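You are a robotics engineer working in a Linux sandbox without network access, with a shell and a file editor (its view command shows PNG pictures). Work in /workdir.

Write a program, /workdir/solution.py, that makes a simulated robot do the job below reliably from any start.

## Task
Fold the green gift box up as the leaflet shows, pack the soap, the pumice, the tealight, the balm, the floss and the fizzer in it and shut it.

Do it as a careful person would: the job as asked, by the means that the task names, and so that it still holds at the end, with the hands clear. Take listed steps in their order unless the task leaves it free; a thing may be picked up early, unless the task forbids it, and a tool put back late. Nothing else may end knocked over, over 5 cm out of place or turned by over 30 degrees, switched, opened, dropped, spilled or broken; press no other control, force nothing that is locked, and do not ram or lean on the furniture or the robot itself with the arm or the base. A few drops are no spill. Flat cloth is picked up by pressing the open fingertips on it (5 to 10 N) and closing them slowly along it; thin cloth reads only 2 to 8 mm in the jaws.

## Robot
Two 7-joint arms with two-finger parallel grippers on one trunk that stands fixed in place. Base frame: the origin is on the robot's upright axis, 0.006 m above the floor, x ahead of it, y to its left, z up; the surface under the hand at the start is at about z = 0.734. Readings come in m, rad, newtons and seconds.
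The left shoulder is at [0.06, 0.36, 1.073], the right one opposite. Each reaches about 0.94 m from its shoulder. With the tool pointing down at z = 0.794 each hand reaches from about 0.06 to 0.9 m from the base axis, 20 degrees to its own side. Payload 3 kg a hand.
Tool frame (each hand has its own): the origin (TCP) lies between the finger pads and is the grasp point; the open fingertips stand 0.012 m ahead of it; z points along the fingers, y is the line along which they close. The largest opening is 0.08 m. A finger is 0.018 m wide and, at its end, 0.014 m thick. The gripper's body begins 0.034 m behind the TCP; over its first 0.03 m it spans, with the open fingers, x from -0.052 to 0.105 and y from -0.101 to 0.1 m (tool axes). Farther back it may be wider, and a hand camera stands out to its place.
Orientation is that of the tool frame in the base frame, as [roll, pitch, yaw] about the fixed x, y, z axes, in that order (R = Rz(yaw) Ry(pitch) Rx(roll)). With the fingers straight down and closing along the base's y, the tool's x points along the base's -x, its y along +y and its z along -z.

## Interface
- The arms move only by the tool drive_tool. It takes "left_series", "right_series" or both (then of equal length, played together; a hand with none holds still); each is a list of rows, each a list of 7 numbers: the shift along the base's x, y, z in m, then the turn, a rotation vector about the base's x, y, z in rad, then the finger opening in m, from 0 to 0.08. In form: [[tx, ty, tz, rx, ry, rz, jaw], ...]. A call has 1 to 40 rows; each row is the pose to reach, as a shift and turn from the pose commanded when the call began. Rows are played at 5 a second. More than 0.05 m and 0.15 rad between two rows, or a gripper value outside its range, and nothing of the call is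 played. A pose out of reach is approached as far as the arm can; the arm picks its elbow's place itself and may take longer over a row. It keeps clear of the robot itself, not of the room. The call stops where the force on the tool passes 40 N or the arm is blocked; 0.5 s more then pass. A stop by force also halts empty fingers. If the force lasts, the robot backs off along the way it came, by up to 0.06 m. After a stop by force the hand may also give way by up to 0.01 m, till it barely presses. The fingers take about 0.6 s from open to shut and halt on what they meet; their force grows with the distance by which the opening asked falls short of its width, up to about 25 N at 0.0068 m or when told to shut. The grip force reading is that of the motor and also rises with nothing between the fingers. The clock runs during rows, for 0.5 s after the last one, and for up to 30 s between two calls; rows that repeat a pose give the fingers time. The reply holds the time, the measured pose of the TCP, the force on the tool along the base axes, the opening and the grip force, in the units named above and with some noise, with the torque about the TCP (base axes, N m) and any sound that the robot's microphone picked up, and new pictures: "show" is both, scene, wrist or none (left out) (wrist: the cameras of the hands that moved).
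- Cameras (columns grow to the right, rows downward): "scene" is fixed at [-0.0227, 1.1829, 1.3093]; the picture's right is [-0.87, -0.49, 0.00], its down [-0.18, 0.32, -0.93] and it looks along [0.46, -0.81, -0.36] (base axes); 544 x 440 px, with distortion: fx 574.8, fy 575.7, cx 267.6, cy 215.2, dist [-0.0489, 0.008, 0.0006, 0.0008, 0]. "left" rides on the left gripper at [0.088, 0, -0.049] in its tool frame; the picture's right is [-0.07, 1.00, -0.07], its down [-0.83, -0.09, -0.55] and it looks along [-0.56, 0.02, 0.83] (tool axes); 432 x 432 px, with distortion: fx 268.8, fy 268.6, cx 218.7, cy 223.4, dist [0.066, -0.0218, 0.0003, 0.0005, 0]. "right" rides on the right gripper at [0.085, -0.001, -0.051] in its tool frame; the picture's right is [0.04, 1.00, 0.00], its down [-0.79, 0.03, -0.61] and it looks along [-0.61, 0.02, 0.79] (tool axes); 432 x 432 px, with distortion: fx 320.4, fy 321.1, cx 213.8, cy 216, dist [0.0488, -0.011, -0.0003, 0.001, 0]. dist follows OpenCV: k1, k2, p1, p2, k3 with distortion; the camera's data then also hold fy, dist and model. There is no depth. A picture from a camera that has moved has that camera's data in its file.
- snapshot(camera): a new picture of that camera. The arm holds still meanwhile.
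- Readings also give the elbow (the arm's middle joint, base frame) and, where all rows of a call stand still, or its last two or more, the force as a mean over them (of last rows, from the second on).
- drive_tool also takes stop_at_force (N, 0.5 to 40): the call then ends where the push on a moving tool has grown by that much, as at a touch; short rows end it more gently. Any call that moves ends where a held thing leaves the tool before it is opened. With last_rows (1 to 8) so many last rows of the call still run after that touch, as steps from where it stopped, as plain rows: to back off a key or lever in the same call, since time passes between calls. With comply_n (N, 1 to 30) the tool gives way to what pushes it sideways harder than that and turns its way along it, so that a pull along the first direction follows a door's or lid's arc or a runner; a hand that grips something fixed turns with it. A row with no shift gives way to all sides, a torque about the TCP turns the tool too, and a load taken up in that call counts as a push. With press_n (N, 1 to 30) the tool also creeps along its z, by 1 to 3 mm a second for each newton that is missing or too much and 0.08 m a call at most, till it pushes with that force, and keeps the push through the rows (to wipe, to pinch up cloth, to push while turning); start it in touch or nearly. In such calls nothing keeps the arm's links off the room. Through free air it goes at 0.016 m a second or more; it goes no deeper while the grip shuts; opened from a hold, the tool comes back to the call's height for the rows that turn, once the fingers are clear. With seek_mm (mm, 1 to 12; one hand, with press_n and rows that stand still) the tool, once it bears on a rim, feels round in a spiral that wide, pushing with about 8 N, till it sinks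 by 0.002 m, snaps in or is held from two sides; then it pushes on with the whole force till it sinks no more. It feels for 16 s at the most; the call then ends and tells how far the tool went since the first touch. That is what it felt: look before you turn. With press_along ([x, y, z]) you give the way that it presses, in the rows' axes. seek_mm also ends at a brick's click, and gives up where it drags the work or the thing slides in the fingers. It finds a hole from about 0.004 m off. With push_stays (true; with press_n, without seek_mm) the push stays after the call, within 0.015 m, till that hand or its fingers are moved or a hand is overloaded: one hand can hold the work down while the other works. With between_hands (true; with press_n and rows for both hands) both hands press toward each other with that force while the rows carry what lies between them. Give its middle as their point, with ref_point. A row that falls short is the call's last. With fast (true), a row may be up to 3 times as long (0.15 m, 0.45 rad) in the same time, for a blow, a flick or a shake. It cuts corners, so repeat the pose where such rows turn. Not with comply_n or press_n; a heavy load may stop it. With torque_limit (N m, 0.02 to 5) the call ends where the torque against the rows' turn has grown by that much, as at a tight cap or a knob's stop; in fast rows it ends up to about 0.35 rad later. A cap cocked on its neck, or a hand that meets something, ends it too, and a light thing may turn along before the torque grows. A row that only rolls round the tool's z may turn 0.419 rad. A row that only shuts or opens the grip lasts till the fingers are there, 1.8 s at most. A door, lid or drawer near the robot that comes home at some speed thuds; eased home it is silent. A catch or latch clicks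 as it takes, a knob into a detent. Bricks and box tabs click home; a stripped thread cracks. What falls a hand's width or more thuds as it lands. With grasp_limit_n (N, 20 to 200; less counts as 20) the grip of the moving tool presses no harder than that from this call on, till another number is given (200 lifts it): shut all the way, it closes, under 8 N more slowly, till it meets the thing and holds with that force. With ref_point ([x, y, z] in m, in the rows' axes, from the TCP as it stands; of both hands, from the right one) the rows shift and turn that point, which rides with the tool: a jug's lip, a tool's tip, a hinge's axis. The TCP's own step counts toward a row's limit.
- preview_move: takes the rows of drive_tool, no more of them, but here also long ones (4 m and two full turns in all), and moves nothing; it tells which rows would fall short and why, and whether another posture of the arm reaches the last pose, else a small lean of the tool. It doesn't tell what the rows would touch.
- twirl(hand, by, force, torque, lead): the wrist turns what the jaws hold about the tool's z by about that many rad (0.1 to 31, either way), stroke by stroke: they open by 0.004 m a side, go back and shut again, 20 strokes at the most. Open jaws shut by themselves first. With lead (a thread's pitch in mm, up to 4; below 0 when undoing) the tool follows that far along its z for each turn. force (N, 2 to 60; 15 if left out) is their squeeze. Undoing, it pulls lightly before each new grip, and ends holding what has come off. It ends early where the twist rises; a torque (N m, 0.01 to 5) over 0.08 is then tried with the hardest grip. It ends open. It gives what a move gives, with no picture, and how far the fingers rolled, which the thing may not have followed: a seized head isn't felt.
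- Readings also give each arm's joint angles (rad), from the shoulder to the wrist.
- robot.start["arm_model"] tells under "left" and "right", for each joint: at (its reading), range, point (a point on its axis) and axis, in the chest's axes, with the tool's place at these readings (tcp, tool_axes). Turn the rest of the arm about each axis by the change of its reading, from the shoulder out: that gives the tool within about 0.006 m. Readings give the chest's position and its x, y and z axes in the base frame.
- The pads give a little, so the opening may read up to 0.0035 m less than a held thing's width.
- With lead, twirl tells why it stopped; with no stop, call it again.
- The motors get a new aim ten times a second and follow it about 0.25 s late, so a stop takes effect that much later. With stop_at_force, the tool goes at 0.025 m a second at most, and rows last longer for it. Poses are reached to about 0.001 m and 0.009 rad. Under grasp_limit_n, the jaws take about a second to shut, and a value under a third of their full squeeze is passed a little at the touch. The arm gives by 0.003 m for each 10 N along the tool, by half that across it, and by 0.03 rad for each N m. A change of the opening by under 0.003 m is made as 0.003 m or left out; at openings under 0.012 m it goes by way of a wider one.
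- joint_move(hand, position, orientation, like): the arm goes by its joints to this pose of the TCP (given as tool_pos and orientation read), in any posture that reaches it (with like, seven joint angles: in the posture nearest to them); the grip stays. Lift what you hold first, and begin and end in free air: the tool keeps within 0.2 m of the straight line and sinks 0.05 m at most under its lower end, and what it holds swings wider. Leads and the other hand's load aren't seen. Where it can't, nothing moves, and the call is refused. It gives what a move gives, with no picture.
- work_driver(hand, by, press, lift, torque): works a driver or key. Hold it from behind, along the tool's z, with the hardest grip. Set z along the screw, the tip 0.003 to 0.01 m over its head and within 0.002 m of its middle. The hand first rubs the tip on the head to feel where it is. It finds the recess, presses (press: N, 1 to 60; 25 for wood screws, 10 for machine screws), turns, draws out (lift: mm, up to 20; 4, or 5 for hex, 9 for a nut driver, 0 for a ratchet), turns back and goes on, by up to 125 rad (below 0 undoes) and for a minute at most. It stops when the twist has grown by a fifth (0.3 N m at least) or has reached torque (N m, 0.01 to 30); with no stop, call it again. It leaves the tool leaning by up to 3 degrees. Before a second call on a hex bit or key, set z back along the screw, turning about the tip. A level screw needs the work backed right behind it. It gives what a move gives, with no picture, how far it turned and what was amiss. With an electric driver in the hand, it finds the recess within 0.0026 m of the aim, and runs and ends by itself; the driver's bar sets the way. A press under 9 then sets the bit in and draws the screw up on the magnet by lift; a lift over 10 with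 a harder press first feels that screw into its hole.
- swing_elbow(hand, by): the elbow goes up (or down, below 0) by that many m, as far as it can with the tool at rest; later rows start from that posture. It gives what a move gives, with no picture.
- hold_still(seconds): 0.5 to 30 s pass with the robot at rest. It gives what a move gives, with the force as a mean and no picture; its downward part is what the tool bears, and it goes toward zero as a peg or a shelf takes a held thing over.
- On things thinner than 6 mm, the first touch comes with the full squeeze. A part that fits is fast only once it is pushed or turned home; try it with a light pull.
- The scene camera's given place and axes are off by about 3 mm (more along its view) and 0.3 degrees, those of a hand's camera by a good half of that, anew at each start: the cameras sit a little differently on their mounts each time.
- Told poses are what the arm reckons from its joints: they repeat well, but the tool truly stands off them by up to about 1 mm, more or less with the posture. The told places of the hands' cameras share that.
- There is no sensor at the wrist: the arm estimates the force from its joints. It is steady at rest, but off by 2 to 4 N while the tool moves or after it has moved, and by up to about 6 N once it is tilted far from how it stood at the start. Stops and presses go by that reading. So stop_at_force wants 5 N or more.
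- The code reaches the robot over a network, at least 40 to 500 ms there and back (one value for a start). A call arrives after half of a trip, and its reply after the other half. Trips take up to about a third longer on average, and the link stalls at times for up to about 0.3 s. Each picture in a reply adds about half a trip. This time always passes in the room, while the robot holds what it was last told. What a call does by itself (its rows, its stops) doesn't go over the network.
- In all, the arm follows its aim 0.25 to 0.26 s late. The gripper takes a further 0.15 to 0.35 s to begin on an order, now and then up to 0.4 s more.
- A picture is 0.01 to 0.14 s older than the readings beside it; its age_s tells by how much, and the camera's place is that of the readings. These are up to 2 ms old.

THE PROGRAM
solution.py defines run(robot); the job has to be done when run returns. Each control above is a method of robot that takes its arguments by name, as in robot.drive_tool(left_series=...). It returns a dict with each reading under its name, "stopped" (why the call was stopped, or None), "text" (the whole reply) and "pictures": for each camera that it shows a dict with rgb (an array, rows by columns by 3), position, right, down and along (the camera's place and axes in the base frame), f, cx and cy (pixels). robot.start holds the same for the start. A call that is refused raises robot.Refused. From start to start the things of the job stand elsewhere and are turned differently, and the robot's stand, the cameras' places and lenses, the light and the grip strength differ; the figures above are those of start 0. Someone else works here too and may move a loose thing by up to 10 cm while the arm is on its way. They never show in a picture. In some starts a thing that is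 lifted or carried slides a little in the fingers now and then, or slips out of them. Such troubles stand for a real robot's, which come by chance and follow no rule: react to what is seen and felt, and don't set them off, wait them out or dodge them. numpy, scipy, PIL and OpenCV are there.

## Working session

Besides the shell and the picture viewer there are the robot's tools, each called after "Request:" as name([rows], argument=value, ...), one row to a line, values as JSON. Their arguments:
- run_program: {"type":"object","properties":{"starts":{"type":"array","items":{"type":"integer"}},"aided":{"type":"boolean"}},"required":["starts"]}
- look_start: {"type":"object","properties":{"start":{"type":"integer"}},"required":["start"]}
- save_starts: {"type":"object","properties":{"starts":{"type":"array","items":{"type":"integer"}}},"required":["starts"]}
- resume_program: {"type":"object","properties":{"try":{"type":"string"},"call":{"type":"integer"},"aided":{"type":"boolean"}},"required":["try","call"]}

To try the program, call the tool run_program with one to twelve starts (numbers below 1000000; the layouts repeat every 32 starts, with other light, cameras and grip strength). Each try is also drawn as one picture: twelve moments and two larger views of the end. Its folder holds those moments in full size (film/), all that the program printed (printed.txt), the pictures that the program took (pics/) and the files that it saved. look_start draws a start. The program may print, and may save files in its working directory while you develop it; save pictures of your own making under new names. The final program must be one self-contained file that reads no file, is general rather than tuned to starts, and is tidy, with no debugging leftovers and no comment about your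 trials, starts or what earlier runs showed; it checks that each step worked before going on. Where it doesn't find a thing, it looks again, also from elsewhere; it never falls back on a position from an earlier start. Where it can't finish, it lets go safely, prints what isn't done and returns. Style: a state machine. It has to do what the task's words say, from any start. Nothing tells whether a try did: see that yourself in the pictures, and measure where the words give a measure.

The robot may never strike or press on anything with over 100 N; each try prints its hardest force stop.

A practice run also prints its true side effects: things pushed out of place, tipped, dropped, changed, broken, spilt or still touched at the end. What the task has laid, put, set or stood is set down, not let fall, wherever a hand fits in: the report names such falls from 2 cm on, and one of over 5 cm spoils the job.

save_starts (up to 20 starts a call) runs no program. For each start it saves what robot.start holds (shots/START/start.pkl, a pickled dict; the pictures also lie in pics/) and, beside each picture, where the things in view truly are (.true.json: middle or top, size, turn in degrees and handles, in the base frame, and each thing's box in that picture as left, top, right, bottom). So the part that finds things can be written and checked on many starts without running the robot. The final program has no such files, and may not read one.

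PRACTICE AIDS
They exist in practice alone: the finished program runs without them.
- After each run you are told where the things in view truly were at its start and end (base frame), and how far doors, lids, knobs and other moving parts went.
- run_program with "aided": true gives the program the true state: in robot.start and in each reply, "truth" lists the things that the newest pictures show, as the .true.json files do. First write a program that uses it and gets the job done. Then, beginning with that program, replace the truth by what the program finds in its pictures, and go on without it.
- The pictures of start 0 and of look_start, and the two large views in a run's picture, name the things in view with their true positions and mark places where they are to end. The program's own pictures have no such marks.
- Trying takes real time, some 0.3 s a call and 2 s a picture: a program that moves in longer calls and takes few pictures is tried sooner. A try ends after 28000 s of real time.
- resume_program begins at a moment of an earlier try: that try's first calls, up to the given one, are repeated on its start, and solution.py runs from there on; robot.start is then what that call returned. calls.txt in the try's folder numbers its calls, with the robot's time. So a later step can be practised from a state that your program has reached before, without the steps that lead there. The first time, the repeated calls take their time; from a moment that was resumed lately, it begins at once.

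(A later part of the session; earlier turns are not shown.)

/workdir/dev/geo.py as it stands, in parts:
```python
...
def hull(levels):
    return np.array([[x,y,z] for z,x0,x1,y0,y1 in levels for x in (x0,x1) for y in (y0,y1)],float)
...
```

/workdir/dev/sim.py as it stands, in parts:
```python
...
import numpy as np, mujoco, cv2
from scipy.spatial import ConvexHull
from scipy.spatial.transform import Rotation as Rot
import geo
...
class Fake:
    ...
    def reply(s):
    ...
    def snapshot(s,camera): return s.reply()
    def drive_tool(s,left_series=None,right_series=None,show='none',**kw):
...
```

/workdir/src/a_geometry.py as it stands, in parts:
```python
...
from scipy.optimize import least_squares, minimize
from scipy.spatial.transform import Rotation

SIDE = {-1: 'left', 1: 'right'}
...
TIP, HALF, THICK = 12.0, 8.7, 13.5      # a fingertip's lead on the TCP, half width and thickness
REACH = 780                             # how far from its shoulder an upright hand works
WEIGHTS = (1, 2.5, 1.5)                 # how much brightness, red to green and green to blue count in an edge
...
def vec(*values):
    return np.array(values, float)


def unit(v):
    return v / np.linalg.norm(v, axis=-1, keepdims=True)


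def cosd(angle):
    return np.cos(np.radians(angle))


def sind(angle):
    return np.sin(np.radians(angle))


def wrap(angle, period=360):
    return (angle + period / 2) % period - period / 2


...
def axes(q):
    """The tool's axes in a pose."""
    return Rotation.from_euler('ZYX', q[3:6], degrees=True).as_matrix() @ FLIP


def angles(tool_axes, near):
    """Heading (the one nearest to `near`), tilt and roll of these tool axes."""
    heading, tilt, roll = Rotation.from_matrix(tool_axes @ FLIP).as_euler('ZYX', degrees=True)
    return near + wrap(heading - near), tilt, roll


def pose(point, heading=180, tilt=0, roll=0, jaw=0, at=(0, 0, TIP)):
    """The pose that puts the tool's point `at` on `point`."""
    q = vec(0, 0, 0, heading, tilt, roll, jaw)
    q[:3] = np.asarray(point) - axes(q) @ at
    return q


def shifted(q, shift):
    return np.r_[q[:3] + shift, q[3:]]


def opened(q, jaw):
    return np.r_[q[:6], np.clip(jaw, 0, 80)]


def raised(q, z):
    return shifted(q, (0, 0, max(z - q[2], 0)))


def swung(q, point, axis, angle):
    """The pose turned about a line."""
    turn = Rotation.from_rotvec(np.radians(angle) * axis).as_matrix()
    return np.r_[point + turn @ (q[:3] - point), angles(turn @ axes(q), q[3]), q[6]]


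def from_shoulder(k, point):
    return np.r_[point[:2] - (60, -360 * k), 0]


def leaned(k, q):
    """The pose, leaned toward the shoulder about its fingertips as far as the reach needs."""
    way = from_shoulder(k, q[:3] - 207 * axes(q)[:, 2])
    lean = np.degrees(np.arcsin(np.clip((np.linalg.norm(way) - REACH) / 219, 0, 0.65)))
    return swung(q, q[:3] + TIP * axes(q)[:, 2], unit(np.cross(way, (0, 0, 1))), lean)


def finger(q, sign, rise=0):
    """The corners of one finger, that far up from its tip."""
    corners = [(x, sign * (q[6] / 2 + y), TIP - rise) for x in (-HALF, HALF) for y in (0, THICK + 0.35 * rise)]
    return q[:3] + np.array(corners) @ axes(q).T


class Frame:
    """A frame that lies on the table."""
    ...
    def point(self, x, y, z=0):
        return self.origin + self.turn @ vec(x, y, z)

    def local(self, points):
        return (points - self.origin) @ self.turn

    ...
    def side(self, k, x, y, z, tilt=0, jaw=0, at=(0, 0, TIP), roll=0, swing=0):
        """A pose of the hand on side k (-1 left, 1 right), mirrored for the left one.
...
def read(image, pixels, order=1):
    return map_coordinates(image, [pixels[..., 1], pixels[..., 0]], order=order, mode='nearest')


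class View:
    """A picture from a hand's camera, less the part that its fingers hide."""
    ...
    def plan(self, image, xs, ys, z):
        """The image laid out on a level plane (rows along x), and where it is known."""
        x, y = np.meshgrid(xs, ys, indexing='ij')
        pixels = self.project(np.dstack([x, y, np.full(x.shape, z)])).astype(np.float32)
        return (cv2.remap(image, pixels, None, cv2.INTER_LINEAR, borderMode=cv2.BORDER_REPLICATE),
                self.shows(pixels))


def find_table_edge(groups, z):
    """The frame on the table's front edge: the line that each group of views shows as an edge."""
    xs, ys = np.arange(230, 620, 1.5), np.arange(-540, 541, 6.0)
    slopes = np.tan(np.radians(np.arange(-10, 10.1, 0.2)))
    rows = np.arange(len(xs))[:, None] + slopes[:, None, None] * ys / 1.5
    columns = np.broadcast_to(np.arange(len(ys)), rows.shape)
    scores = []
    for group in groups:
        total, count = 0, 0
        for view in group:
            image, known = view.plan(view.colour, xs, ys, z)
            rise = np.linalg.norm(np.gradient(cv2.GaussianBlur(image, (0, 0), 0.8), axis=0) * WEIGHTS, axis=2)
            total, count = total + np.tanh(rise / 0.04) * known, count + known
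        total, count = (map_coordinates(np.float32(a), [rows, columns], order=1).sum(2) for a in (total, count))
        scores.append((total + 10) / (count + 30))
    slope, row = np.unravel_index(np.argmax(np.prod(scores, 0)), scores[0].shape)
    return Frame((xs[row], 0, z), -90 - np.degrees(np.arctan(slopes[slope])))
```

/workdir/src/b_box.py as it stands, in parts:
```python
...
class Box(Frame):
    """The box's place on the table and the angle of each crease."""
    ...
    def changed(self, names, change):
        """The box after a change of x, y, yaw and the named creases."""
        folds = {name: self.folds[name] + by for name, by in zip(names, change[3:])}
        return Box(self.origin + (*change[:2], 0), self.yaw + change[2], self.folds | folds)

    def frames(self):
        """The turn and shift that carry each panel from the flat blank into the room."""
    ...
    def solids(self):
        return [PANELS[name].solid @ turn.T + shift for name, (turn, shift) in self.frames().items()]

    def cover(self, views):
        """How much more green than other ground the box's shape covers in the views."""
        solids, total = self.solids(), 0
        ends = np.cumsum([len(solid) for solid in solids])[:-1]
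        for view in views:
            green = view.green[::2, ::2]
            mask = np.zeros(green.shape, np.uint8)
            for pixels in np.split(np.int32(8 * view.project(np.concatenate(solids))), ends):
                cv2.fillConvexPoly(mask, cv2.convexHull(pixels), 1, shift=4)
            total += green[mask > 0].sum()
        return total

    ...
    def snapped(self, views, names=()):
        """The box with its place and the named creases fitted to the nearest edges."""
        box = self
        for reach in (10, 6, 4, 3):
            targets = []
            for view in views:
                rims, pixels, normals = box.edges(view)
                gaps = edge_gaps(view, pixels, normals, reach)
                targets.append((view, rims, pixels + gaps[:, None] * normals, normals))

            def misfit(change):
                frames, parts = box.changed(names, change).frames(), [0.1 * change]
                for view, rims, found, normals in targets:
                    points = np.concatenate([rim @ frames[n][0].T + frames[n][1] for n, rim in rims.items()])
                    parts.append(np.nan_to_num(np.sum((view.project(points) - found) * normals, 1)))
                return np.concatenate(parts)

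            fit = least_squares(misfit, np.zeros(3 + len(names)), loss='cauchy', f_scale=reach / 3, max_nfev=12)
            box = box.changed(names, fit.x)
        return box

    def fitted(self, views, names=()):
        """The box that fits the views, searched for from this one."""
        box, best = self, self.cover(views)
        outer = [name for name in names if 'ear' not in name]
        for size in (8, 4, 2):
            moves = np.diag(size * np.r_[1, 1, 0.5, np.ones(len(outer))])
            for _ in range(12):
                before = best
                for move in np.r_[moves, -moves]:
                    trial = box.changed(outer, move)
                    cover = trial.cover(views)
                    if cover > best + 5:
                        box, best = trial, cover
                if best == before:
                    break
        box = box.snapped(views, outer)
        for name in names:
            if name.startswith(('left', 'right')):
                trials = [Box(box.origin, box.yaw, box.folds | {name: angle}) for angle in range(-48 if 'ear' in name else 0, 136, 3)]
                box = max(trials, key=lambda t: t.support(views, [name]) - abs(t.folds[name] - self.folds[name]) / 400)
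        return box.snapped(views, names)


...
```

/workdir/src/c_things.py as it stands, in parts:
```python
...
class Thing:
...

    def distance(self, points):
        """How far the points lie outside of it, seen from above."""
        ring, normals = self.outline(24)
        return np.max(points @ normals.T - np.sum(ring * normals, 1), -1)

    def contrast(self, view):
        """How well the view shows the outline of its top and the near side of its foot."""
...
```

```bash
cd /workdir && python - <<'E'
s=open('src/a_geometry.py').read()
a=s.index("def leaned("); b=s.index("def finger(")
s=s[:a]+'''def leaned(k, q, point):
    """The pose, leaned about the point toward the shoulder as far as the arm's reach needs."""
    axis = unit(np.cross(from_shoulder(k, q), (0, 0, 1)))
    for angle in range(0, 41, 2):
        lean = swung(q, point, axis, angle)
        if np.linalg.norm(from_shoulder(k, lean[:3] - 207 * axes(lean)[:, 2])) < REACH:
            break
    return lean


'''+s[b:]
a=s.index("def find_table_edge(")
s=s[:a]+'''def find_table_edge(groups, z, nearest, farthest):
    """The frame on the table's front edge: the line that is an edge in each group of views."""
    xs, ys = np.arange(180, 680, 1.5), np.arange(-540, 541, 6.0)
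    slopes = np.tan(np.radians(np.arange(-12, 12.1, 0.2)))
    rows = np.arange(len(xs))[:, None] + slopes[:, None, None] * ys / 1.5
    columns = np.broadcast_to(np.arange(len(ys)), rows.shape)
    score = (xs > nearest) & (xs < farthest)
    for group in groups:
        total, count = 0, 0
        for view in group:
            image, known = view.plan(view.colour, xs, ys, z)
            rise = np.linalg.norm(np.gradient(cv2.GaussianBlur(image, (0, 0), 1.5), axis=0) * WEIGHTS, axis=2)
            total, count = total + np.tanh(rise / 0.05) * known, count + known
        total, count = (map_coordinates(np.float32(a), [rows, columns], order=1).sum(2) for a in (total, count))
        score = score * (total + 8) / (count + 30)
    slope, row = np.unravel_index(score.argmax(), score.shape)
    return Frame((xs[row], 0, z), -90 - np.degrees(np.arctan(slopes[slope])))


'''
open('src/a_geometry.py','w').write(s)
s=open('src/b_box.py').read()
s=s.replace('''"""The box after a change of x, y, yaw and the named creases."""
        folds = {name: self.folds[name] + by for name, by in zip(names, change[3:])}
        return Box(self.origin + (*change[:2], 0), self.yaw + change[2], self.folds | folds)
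''','''"""The box after a change of x, y, z, yaw and the named creases."""
        folds = {name: self.folds[name] + by for name, by in zip(names, change[4:])}
        return Box(self.origin + change[:3], self.yaw + change[3], self.folds | folds)

    def folded(self, folds):
        return Box(self.origin, self.yaw, self.folds | folds)
''')
s=s.replace("np.zeros(3 + len(names))","np.zeros(4 + len(names))").replace("np.r_[1, 1, 0.5, np.ones","np.r_[1, 1, 0, 0.5, np.ones")
s=s.replace("Box(box.origin, box.yaw, box.folds | {name: angle})","box.folded({name: angle})")
s=s.replace('''    def cover(self''','''    def distance(self, points):
        """How far the points lie outside of it, seen from above."""
        hulls = [ConvexHull(solid[:, :2]).equations for solid in self.solids()]
        return np.min([np.max(points[..., :2] @ hull[:, :2].T + hull[:, 2], -1) for hull in hulls], 0)

    def cover(self''')
open('src/b_box.py','w').write(s)
s=open('src/a_geometry.py').read()
s=s.replace("from scipy.spatial.transform","from scipy.spatial import ConvexHull\nfrom scipy.spatial.transform")
open('src/a_geometry.py','w').write(s)
E
cat > src/d_arms.py <<'E'
# ---------------------------------------------------------------- moving

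class Trouble(Exception):
    """A step went wrong and may be tried again."""


class GiveUp(Exception):
    """The job can't be finished."""


class Arms:
    """Both arms, known by their sides k, and the pose that each was last told."""

    def __init__(self, robot):
        self.robot, self.reply, self.sounds = robot, robot.start, ''
        self.aim = dict.fromkeys(SIDE, pose((0, 0, 0), jaw=80))
        self.aim = {k: self.measured(k) for k in SIDE}
        views = {k: View(robot.start['pictures'][side], self.aim[k]) for k, side in SIDE.items()}
        self.mounts = {k: ((views[k].eye - q[:3]) @ axes(q), axes(q).T @ views[k].axes) for k, q in self.aim.items()}

    def measured(self, k):
        place, turn, width = (np.asarray(self.reply[f'{SIDE[k]}_{name}']) for name in ('tool_pos', 'orientation', 'width'))
        return np.r_[1000 * place, angles(Rotation.from_euler('xyz', turn).as_matrix(), self.aim[k][3]), 1000 * width]

    def held_up(self, k):
        """How far something keeps the hand above its aim."""
        return self.measured(k)[2] - self.aim[k][2]

    def facing(self, k, eye, target, down=(1, 0, 0)):
        """The pose in which the hand's camera looks from `eye` at `target`."""
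        along = unit(np.subtract(target, eye))
        right = unit(np.cross(down, along))
        place, camera_axes = self.mounts[k]
        return pose(eye, *angles(np.c_[right, np.cross(along, right), along] @ camera_axes.T, 180), 80, place)

    def go(self, paths, step=30, turn=8, wait=0, **options):
        """Lead the hands through their poses together, by `step` mm and `turn` degrees a row at most."""
        paths = {k: np.atleast_2d(path) for k, path in paths.items()}
        rows = [{k: self.aim[k] for k in paths}]
        for i in range(max(map(len, paths.values()))):
            last, goals = rows[-1], {k: path[min(i, len(path) - 1)] for k, path in paths.items()}
            ways = [np.abs(goals[k] - last[k]) for k in paths]
            count = int(max(max(np.linalg.norm(w[:3]) / step, np.hypot(w[3] + w[5], w[4]) / turn) for w in ways) - 1e-6) + 1
            rows += [{k: opened(last[k] + (goals[k] - last[k]) * n / count, goals[k][6]) for k in paths}
                     for n in range(1, count + 1)]
        rows = rows[1:] + rows[-1:] * wait
        for first in range(0, len(rows), 40):
            self.play(rows[first:first + 40], options)

    def play(self, rows, options):
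        def change(start, q):
            turn = Rotation.from_matrix(axes(q) @ axes(start).T).as_rotvec()
            return np.r_[(q - start)[:3] / 1000, turn, q[6] / 1000].tolist()

        series = {f'{SIDE[k]}_series': [change(self.aim[k], row[k]) for row in rows] for k in rows[0]}
        try:
            self.reply = self.robot.drive_tool(**series, **options)
        except self.robot.Refused as refusal:
            raise Trouble(refusal)
        self.aim.update(rows[-1])
        self.sounds += str(self.reply.get('heard', ''))
        if self.reply['stopped'] or 'out of reach' in self.reply['text']:
            self.aim = {k: opened(self.measured(k), self.aim[k][6]) for k in SIDE}
            raise Trouble(self.reply['stopped'] or 'a pose is out of reach')

    def travel(self, goals, z, **options):
        """Rise to this height, cross over and come down on the goals."""
        self.go({k: [raised(self.aim[k], z), raised(goal, z), goal] for k, goal in goals.items()}, 36, **options)

    def look(self, sides=SIDE):
        pictures = {k: self.robot.snapshot(camera=SIDE[k])['pictures'][SIDE[k]] for k in sides}
        return [View(picture, self.measured(k)) for k, picture in pictures.items()]


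E
cat > src/e_strokes.py <<'E'
# ---------------------------------------------------------------- strokes on the box

INNER_EDGE, OUTER_EDGE = (-HALF, 0, TIP), (HALF, 0, TIP)    # of the fingertips


def clamp(frame, k, x, y, z, tilt=0):
    """A hand's pose against the box's side, leaned inward if it is far away."""
    for lean in range(0, 25, 2):
        q = frame.side(k, x, y, z, tilt - lean, at=INNER_EDGE)
        if np.linalg.norm(from_shoulder(k, q[:3] - 207 * axes(q)[:, 2])) < REACH:
            break
    return q


def slide(arms, box, way):
    """Take the box between both hands and slide it along the table through these frames."""
    about = -1 if abs(wrap(box.yaw + 90)) > 100 else 1
    way = [Frame(frame.origin, frame.yaw + 90 * (about - 1)) for frame in way]

    def grip(frame, k, gap, lift=0):
        fold = box.folds[f'{SIDE[about * k]} side']
        if fold > 60:
            return clamp(frame, k, 93 + min(gap, 0) + 2 * max(gap, 0), about * 20, 1 + lift, 2)
        return clamp(frame, k, 91.5 + 37 * cosd(fold) + gap, about * 25, lift - 0.5)

    arms.go({k: grip(way[0], k, 9, 60) for k in SIDE})
    arms.go({k: grip(way[0], k, 8, 5) for k in SIDE}, 12)
    arms.go({k: [grip(way[0], k, 7), grip(way[0], k, -1.8)] for k in SIDE}, 3, wait=1)
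    arms.go({k: [grip(frame, k, -1.8) for frame in way[1:]] for k in SIDE}, 11, 3.5, wait=1)
    arms.go({k: grip(way[-1], k, 7, 1) for k in SIDE}, 5)
    arms.go({k: grip(way[-1], k, 9, 60) for k in SIDE})


def raise_side(arms, box, k, seconds):
    """Lift a side from under the table's edge and crease it well past upright."""
    def under(reach, z, y=-52):
        return box.side(k, 91.5 + reach, y, z, 30, at=(-HALF, 0, 3))

    def lifting(angle, y=-52):
        return under(37 * cosd(angle) + 1.5 * sind(angle), 37 * sind(angle), y)

    def pushing(angle, tilt=5, radius=29):
        c, s = cosd(angle), sind(angle)
        return box.side(k, 91.5 + radius * c + 1.5 * s, -10, 1.5 + radius * s - 1.5 * c, tilt, at=INNER_EDGE)

    def holding(z):
        return box.side(-k, 42, 40, z, 8, 30, OUTER_EDGE)

    arms.go({-k: [holding(60), holding(7)], k: [under(55, 70), under(55, 10)]}, 20)
    arms.go({-k: holding(-5), k: under(55, 0)}, 2.5)
    arms.go({k: [*map(lifting, range(0, 71, 10)), lifting(85, -30), pushing(112, 25), pushing(125, 15)]}, 5, 4)
    arms.go({k: [pushing(140), pushing(162)]}, 2, 4, wait=5 * seconds)
    arms.go({k: [pushing(140), pushing(115, radius=31), pushing(100, radius=55)]}, 8)
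    arms.go({-k: holding(60), k: pushing(90, radius=80)}, 20)


def fold_ears(arms, box, k, ends):
    """Sweep a side's ears (-1 the front one, 1 the back one) round until they lie against it."""
    def holding(z):
        return box.side(-k, 60, 25, z, 5, 30, OUTER_EDGE)

    def sweep(end, angle, radius, corner, z, x=93):
        c, s = cosd(angle), sind(angle)
        return box.side(k, x - radius * s + 1.5 * c, end * (61 + radius * c + 1.5 * s), z, 8,
                        at=(corner * HALF, -19 * end, -4))

    arms.go({-k: [holding(60), holding(7)], k: sweep(ends[0], 0, 24, -1, 80, 140)})
    arms.go({-k: holding(-3)}, 2.5)
    for end in ends:
        arms.go({k: [sweep(end, 0, 24, -1, z, 140) for z in (80, 32)]}, 20)
        arms.go({k: [sweep(end, *stage) for stage in (
            (0, 36, -1, 32), (30, 38, -1, 32), (60, 37, -1, 33), (90, 35, -1, 35),
            (105, 19, 1, 36), (125, 27, 1, 35), (145, 31, 1, 34), (160, 32, 1, 34))]}, 8, wait=12)
        arms.go({k: [sweep(end, *stage) for stage in ((120, 33, 1, 34), (80, 33, 1, 38), (70, 35, 1, 80))]}, 12)
    arms.go({-k: holding(60)}, 20)


def roll_front(arms, box, k):
    """Raise the front wall, then roll its top and inner wall over the ears and down inside."""
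    def holding(z):
        return box.side(-k, 36, 86, z, 6, 80, OUTER_EDGE)

    def under(y, z, x=87):
        return box.side(k, x, y, z, 35, 36, (-HALF, 36.4, -2))

    def behind(wall, top, radius, gap=1.5):
        c, s = cosd(wall + top), sind(wall + top)
        return box.side(k, 50, -64 - 38 * cosd(wall) - radius * c - gap * s, 1.5 + 38 * sind(wall) + radius * s - gap * c,
                        10, 40, (0, 20 + THICK, TIP))

    def over(angle):
        c, s = cosd(angle), sind(angle)
        return box.side(k, 50, -57 + 25 * c + 1.5 * s, 41 - 25 * s + 1.5 * c, 10, 40, (0, 20, TIP))

    def astride(y, jaw, z=4.5):
        return box.side(k, 50, y, z, 8, jaw, (0, jaw / 2, TIP))

    arms.go({-k: [holding(60), holding(7)], k: [under(-128, 80, 110), under(-128, 10, 110)]}, 20)
    arms.go({-k: holding(-5), k: under(-128, -1, 110)}, 2.5)
    arms.go({k: [under(*yz) for yz in ((-128, -1), (-126, 22), (-113, 44), (-95, 58), (-78, 63), (-62, 64))]}, 6, wait=12)
    arms.go({k: [under(-95, 58), under(-118, 45), under(-150, 45, 90), behind(30, 0, 35, 8)]}, 11)
    arms.go({k: [behind(60, 0, 35), behind(90, 0, 35, 5), behind(90, 20, 35), behind(90, 45, 36), behind(90, 70, 40),
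                 *map(over, (0, 25, 50, 70)), astride(-42, 40, 10)]}, 3, 4)
    arms.go({k: [astride(-40, jaw) for jaw in (40, 36, 32, 28, 25)]}, 4, wait=1)
    arms.go({-k: holding(60)}, 15)
    for y, jaw in ((-45.5, 20), (-49.5, 16), (-53.5, 12), (-57.5, 6)):
        arms.go({k: astride(y, jaw)}, 3, wait=2)
    closed = arms.measured(k)[6]
    arms.go({k: astride(-45.5, 30)}, wait=3)
    arms.go({k: astride(-45.5, 30, 70)}, 15)
    return closed


def lock_front(arms, box, k):
    """Pinch the double wall so that its tabs meet their slots, and press them home; gives its height."""
    def pinching(jaw, z=6):
        return box.side(k, 62, -60.5, z, 12, jaw)

    def pressing(z):
        return box.side(-k, 62, -58, z, 12, at=(0, 7, TIP))

    arms.go({-k: pressing(70), k: pinching(34, 70)})
    arms.go({-k: pressing(50), k: pinching(34)}, 12)
    for jaw in (13, 0):
        arms.go({k: pinching(jaw)}, wait=3)
    arms.go({-k: pressing(33)}, 2.5, wait=2)
    arms.go({k: pinching(13)}, wait=3)
    arms.go({-k: pressing(31)}, 2.5, wait=8)
    height = 31 + arms.held_up(-k)
    arms.go({-k: [pressing(48), pressing(70)], k: [pinching(30), pinching(30, 70)]}, 8)
    return height


def front_grip(box, k, z=12, jaw=0):
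    return box.side(k, 62, -60.5, z, 10, jaw)


def take_front(arms, box, k, other):
    arms.go({k: [front_grip(box, k, 70, 30), front_grip(box, k, 12, 30)], -k: other}, 20)
    arms.go({k: [front_grip(box, k, 12, 14), front_grip(box, k)]}, wait=4)


def leave_front(arms, box, k):
    arms.go({k: front_grip(box, k, 12, 30)}, wait=3)
    arms.go({k: front_grip(box, k, 70, 30)}, 20)


def crease_wing(arms, box, k):
    """Stand the back wall and lid up, pinch a wing and turn it inward."""
    def under(angle, x=100, tilt=35, jaw=80, radius=126):
        return box.side(k, x, 65.5 + radius * cosd(angle), radius * sind(angle) - 21.5, tilt, jaw, (-HALF, jaw / 2, TIP))

    def pinching(angle, jaw=0, back=0):
        return box.side(k, 86.7 + 9 * cosd(angle), 64 - 9 * sind(angle), 117, 25, jaw, (-HALF, 0, TIP + back), swing=-angle)

    back = box.folds['back']
    take_front(arms, box, -k, box.side(k, 160, 110, 130, 20, 80))
    if back < 35:
        tipping = [swung(front_grip(box, -k), box.point(0, -65.5), box.turn[:, 0], angle) for angle in (0, 10, 20)]
        arms.go({-k: tipping}, turn=4)
        arms.go({k: [under(37, 140, 28), under(37)]}, 15)
        arms.go({-k: tipping[::-1]}, turn=4)
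    else:
        arms.go({k: [under(37, 140, 28), under(min(back - 9, 37), 115), under(min(back - 9, 37))]}, 15)
    arms.go({-k: front_grip(box, -k, 10)})
    arms.go({k: [under(50), under(65), under(80, 98, 30), under(90, 96, 25, radius=138)]}, 10, wait=5)
    arms.go({k: [under(90, 96, 25, jaw, 138) for jaw in (70, 60, 50, 40, 30, 20, 12)] + [pinching(0)]}, wait=4)
    arms.go({k: list(map(pinching, range(15, 106, 15)))}, wait=12)
    arms.go({k: [pinching(80), pinching(60), pinching(60, 25)]}, wait=3)
    arms.go({k: pinching(60, 25, 60)}, 10)
    arms.go({k: box.side(k, 130, 50, 190, 5, 30)})
    leave_front(arms, box, -k)


def crease_flap(arms, box, k):
    """Pinch the lid's flap from above and bend it inward."""
    def pinching(angle, jaw=0, roll=0, out=0, up=0):
        return box.side(k, 45, 64 + 156.3 * cosd(angle) + out, 1.5 + 156.3 * sind(angle) + up, 10, jaw, (0, 0, TIP + 4), roll)

    slope = box.folds['back'] + 0.76 * box.folds['lid']
    take_front(arms, box, -k, pinching(slope, 70, 0, 10, 70))
    arms.go({-k: front_grip(box, -k, 10), k: pinching(slope, 70, 0, 10)}, 15)
    arms.go({k: [pinching(slope, jaw, 0, min(10, jaw / 2 - 1.5)) for jaw in (50, 35, 28, 22, 16, 10, 3, 0)]}, wait=3)
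    arms.go({k: [pinching(35, roll=15), pinching(22, roll=35)]}, 8, 5, wait=12)
    arms.go({k: [pinching(35), pinching(35, 40)]}, 8, 5, wait=3)
    arms.go({k: pinching(45, 40, up=70)}, 10)
    leave_front(arms, box, -k)


def ridge(slope):
    """Where (y, z) the crease between lid and flap is while the back wall stands and the lid slopes so."""
    return vec(64 - 118.3 * cosd(slope), 41 + 118.3 * sind(slope))


def lower_lid(arms, box, k):
    """Swing the lid over by its flap and lead it down with the wings squeezed between the sides."""
    def holding(z):
        return box.side(-k, 20, -60, z, 40, at=OUTER_EDGE, swing=-80)

    def leading(yz, x=48):
        return box.side(k, x, *yz, 0, 66, (HALF, -33, TIP), -27, -90)

    def on_flap(back, lid, radius=13):
        turns = np.cumsum([back, lid, 60, -90])
        return vec(64, 1.5) + vec(38, 118.3, radius, 1.5) @ np.c_[cosd(turns), sind(turns)]

    def on_ridge(slope, squeeze=0):
        return leading(ridge(slope) - (slope / 8, 0), 48 - squeeze)

    def on_wing(slope, squeeze=0):
        return box.side(-k, 107 - squeeze, *(ridge(slope) - (0, 32)), 4, at=(-HALF, -THICK, TIP))

    start = on_flap(box.folds['back'], box.folds['lid'])
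    stages = [stage for stage in ((45, 2), (57, 5), (69, 8), (80, 12), (87, 17), (90, 25, 11))
              if on_flap(*stage)[0] < start[0] - 5]
    arms.go({-k: [holding(110), holding(52)], k: [leading(start + (22, 70)), leading(start + (22, 0))]})
    arms.go({-k: holding(31)}, 2.5)
    arms.go({k: [leading(start)] + [leading(on_flap(*stage)) for stage in stages] + [on_ridge(54)]}, 9)
    arms.go({-k: [holding(70), box.side(-k, 150, -90, 90, 25, swing=-55), on_wing(54, -43), on_wing(54)]}, 20)
    steps = ((54, 21), (44, 21), (34, 21), (24, 21), (23, 8))
    arms.go({k: [on_ridge(*step) for step in steps], -k: [on_wing(*step) for step in steps]}, 4)


def at_front(box, k, y, z):
    return box.side(k, 15, y, z, 15, 80, INNER_EDGE, swing=-90)


def tuck_flap(arms, box, k):
    """While one hand cages the lid and the back wall, the other pushes the flap in behind the front wall."""
    def caging(slope, up=0, back=0):
        q = box.side(-k, -8, 65.5, 0, 0, 80, (-HALF, 40, TIP), -22, 45)
        _, y, z = box.local(finger(q, -k)).T
        return shifted(q, box.turn @ (0, back, up + np.max(41 + (64 - y) * sind(slope) / cosd(slope) - z)))

    def on_flap(angle):
        c, s = cosd(angle - 20), sind(angle - 20)
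        return at_front(box, k, *(ridge(20) + (-22 * c - 1.5 * s, -1.5 - 22 * s + 1.5 * c)))

    arms.go({-k: [raised(arms.aim[-k], box.origin[2] + 110), caging(20, 60, 14), caging(20, 10, 14)]}, 15)
    arms.go({-k: caging(20)}, 3)
    arms.go({k: [raised(arms.aim[k], box.origin[2] + 115), at_front(box, k, -72, 100), at_front(box, k, -72, 78)]}, 15)
    arms.go({k: list(map(on_flap, (60, 75, 90, 112)))}, 4, wait=1)
    arms.go({k: at_front(box, k, -49, 44), -k: caging(10, -2)}, 2, wait=1)
    arms.go({k: [at_front(box, k, -62, 50), at_front(box, k, -62, 80)], -k: caging(6, -2)}, 8)
    arms.go({-k: caging(6, 10, 5)}, 8)
    arms.go({-k: shifted(caging(6, 110, 10), -60 * k * box.turn[:, 0])}, 15)


def press_lid(arms, box, k):
    """Press the lid home near its front; gives its height there."""
    arms.go({k: [at_front(box, k, -40, 80), at_front(box, k, -40, 62)]}, 12)
    arms.go({k: at_front(box, k, -40, 39.5)}, 2.5, wait=6)
    height = 35 + arms.held_up(k)
    arms.go({k: at_front(box, k, -40, 100)}, 12)
    return height


E
cat /tmp/lay2?.txt
```

```text
(no output)
```

```bash
sleep 45; cat /tmp/lay2?.txt; cd /workdir; head -5 runs/044_start1/calls.txt | cut -c1-150;  tail -3 runs/044_start1/calls.txt | cut -c1-150
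```

```text
1 1.0 s drive_tool
2 3.1 s drive_tool
3 5.3 s drive_tool
4 7.7 s drive_tool
5 9.8 s drive_tool
16 30.3 s snapshot
17 31.8 s drive_tool
18 32.0 s snapshot
```

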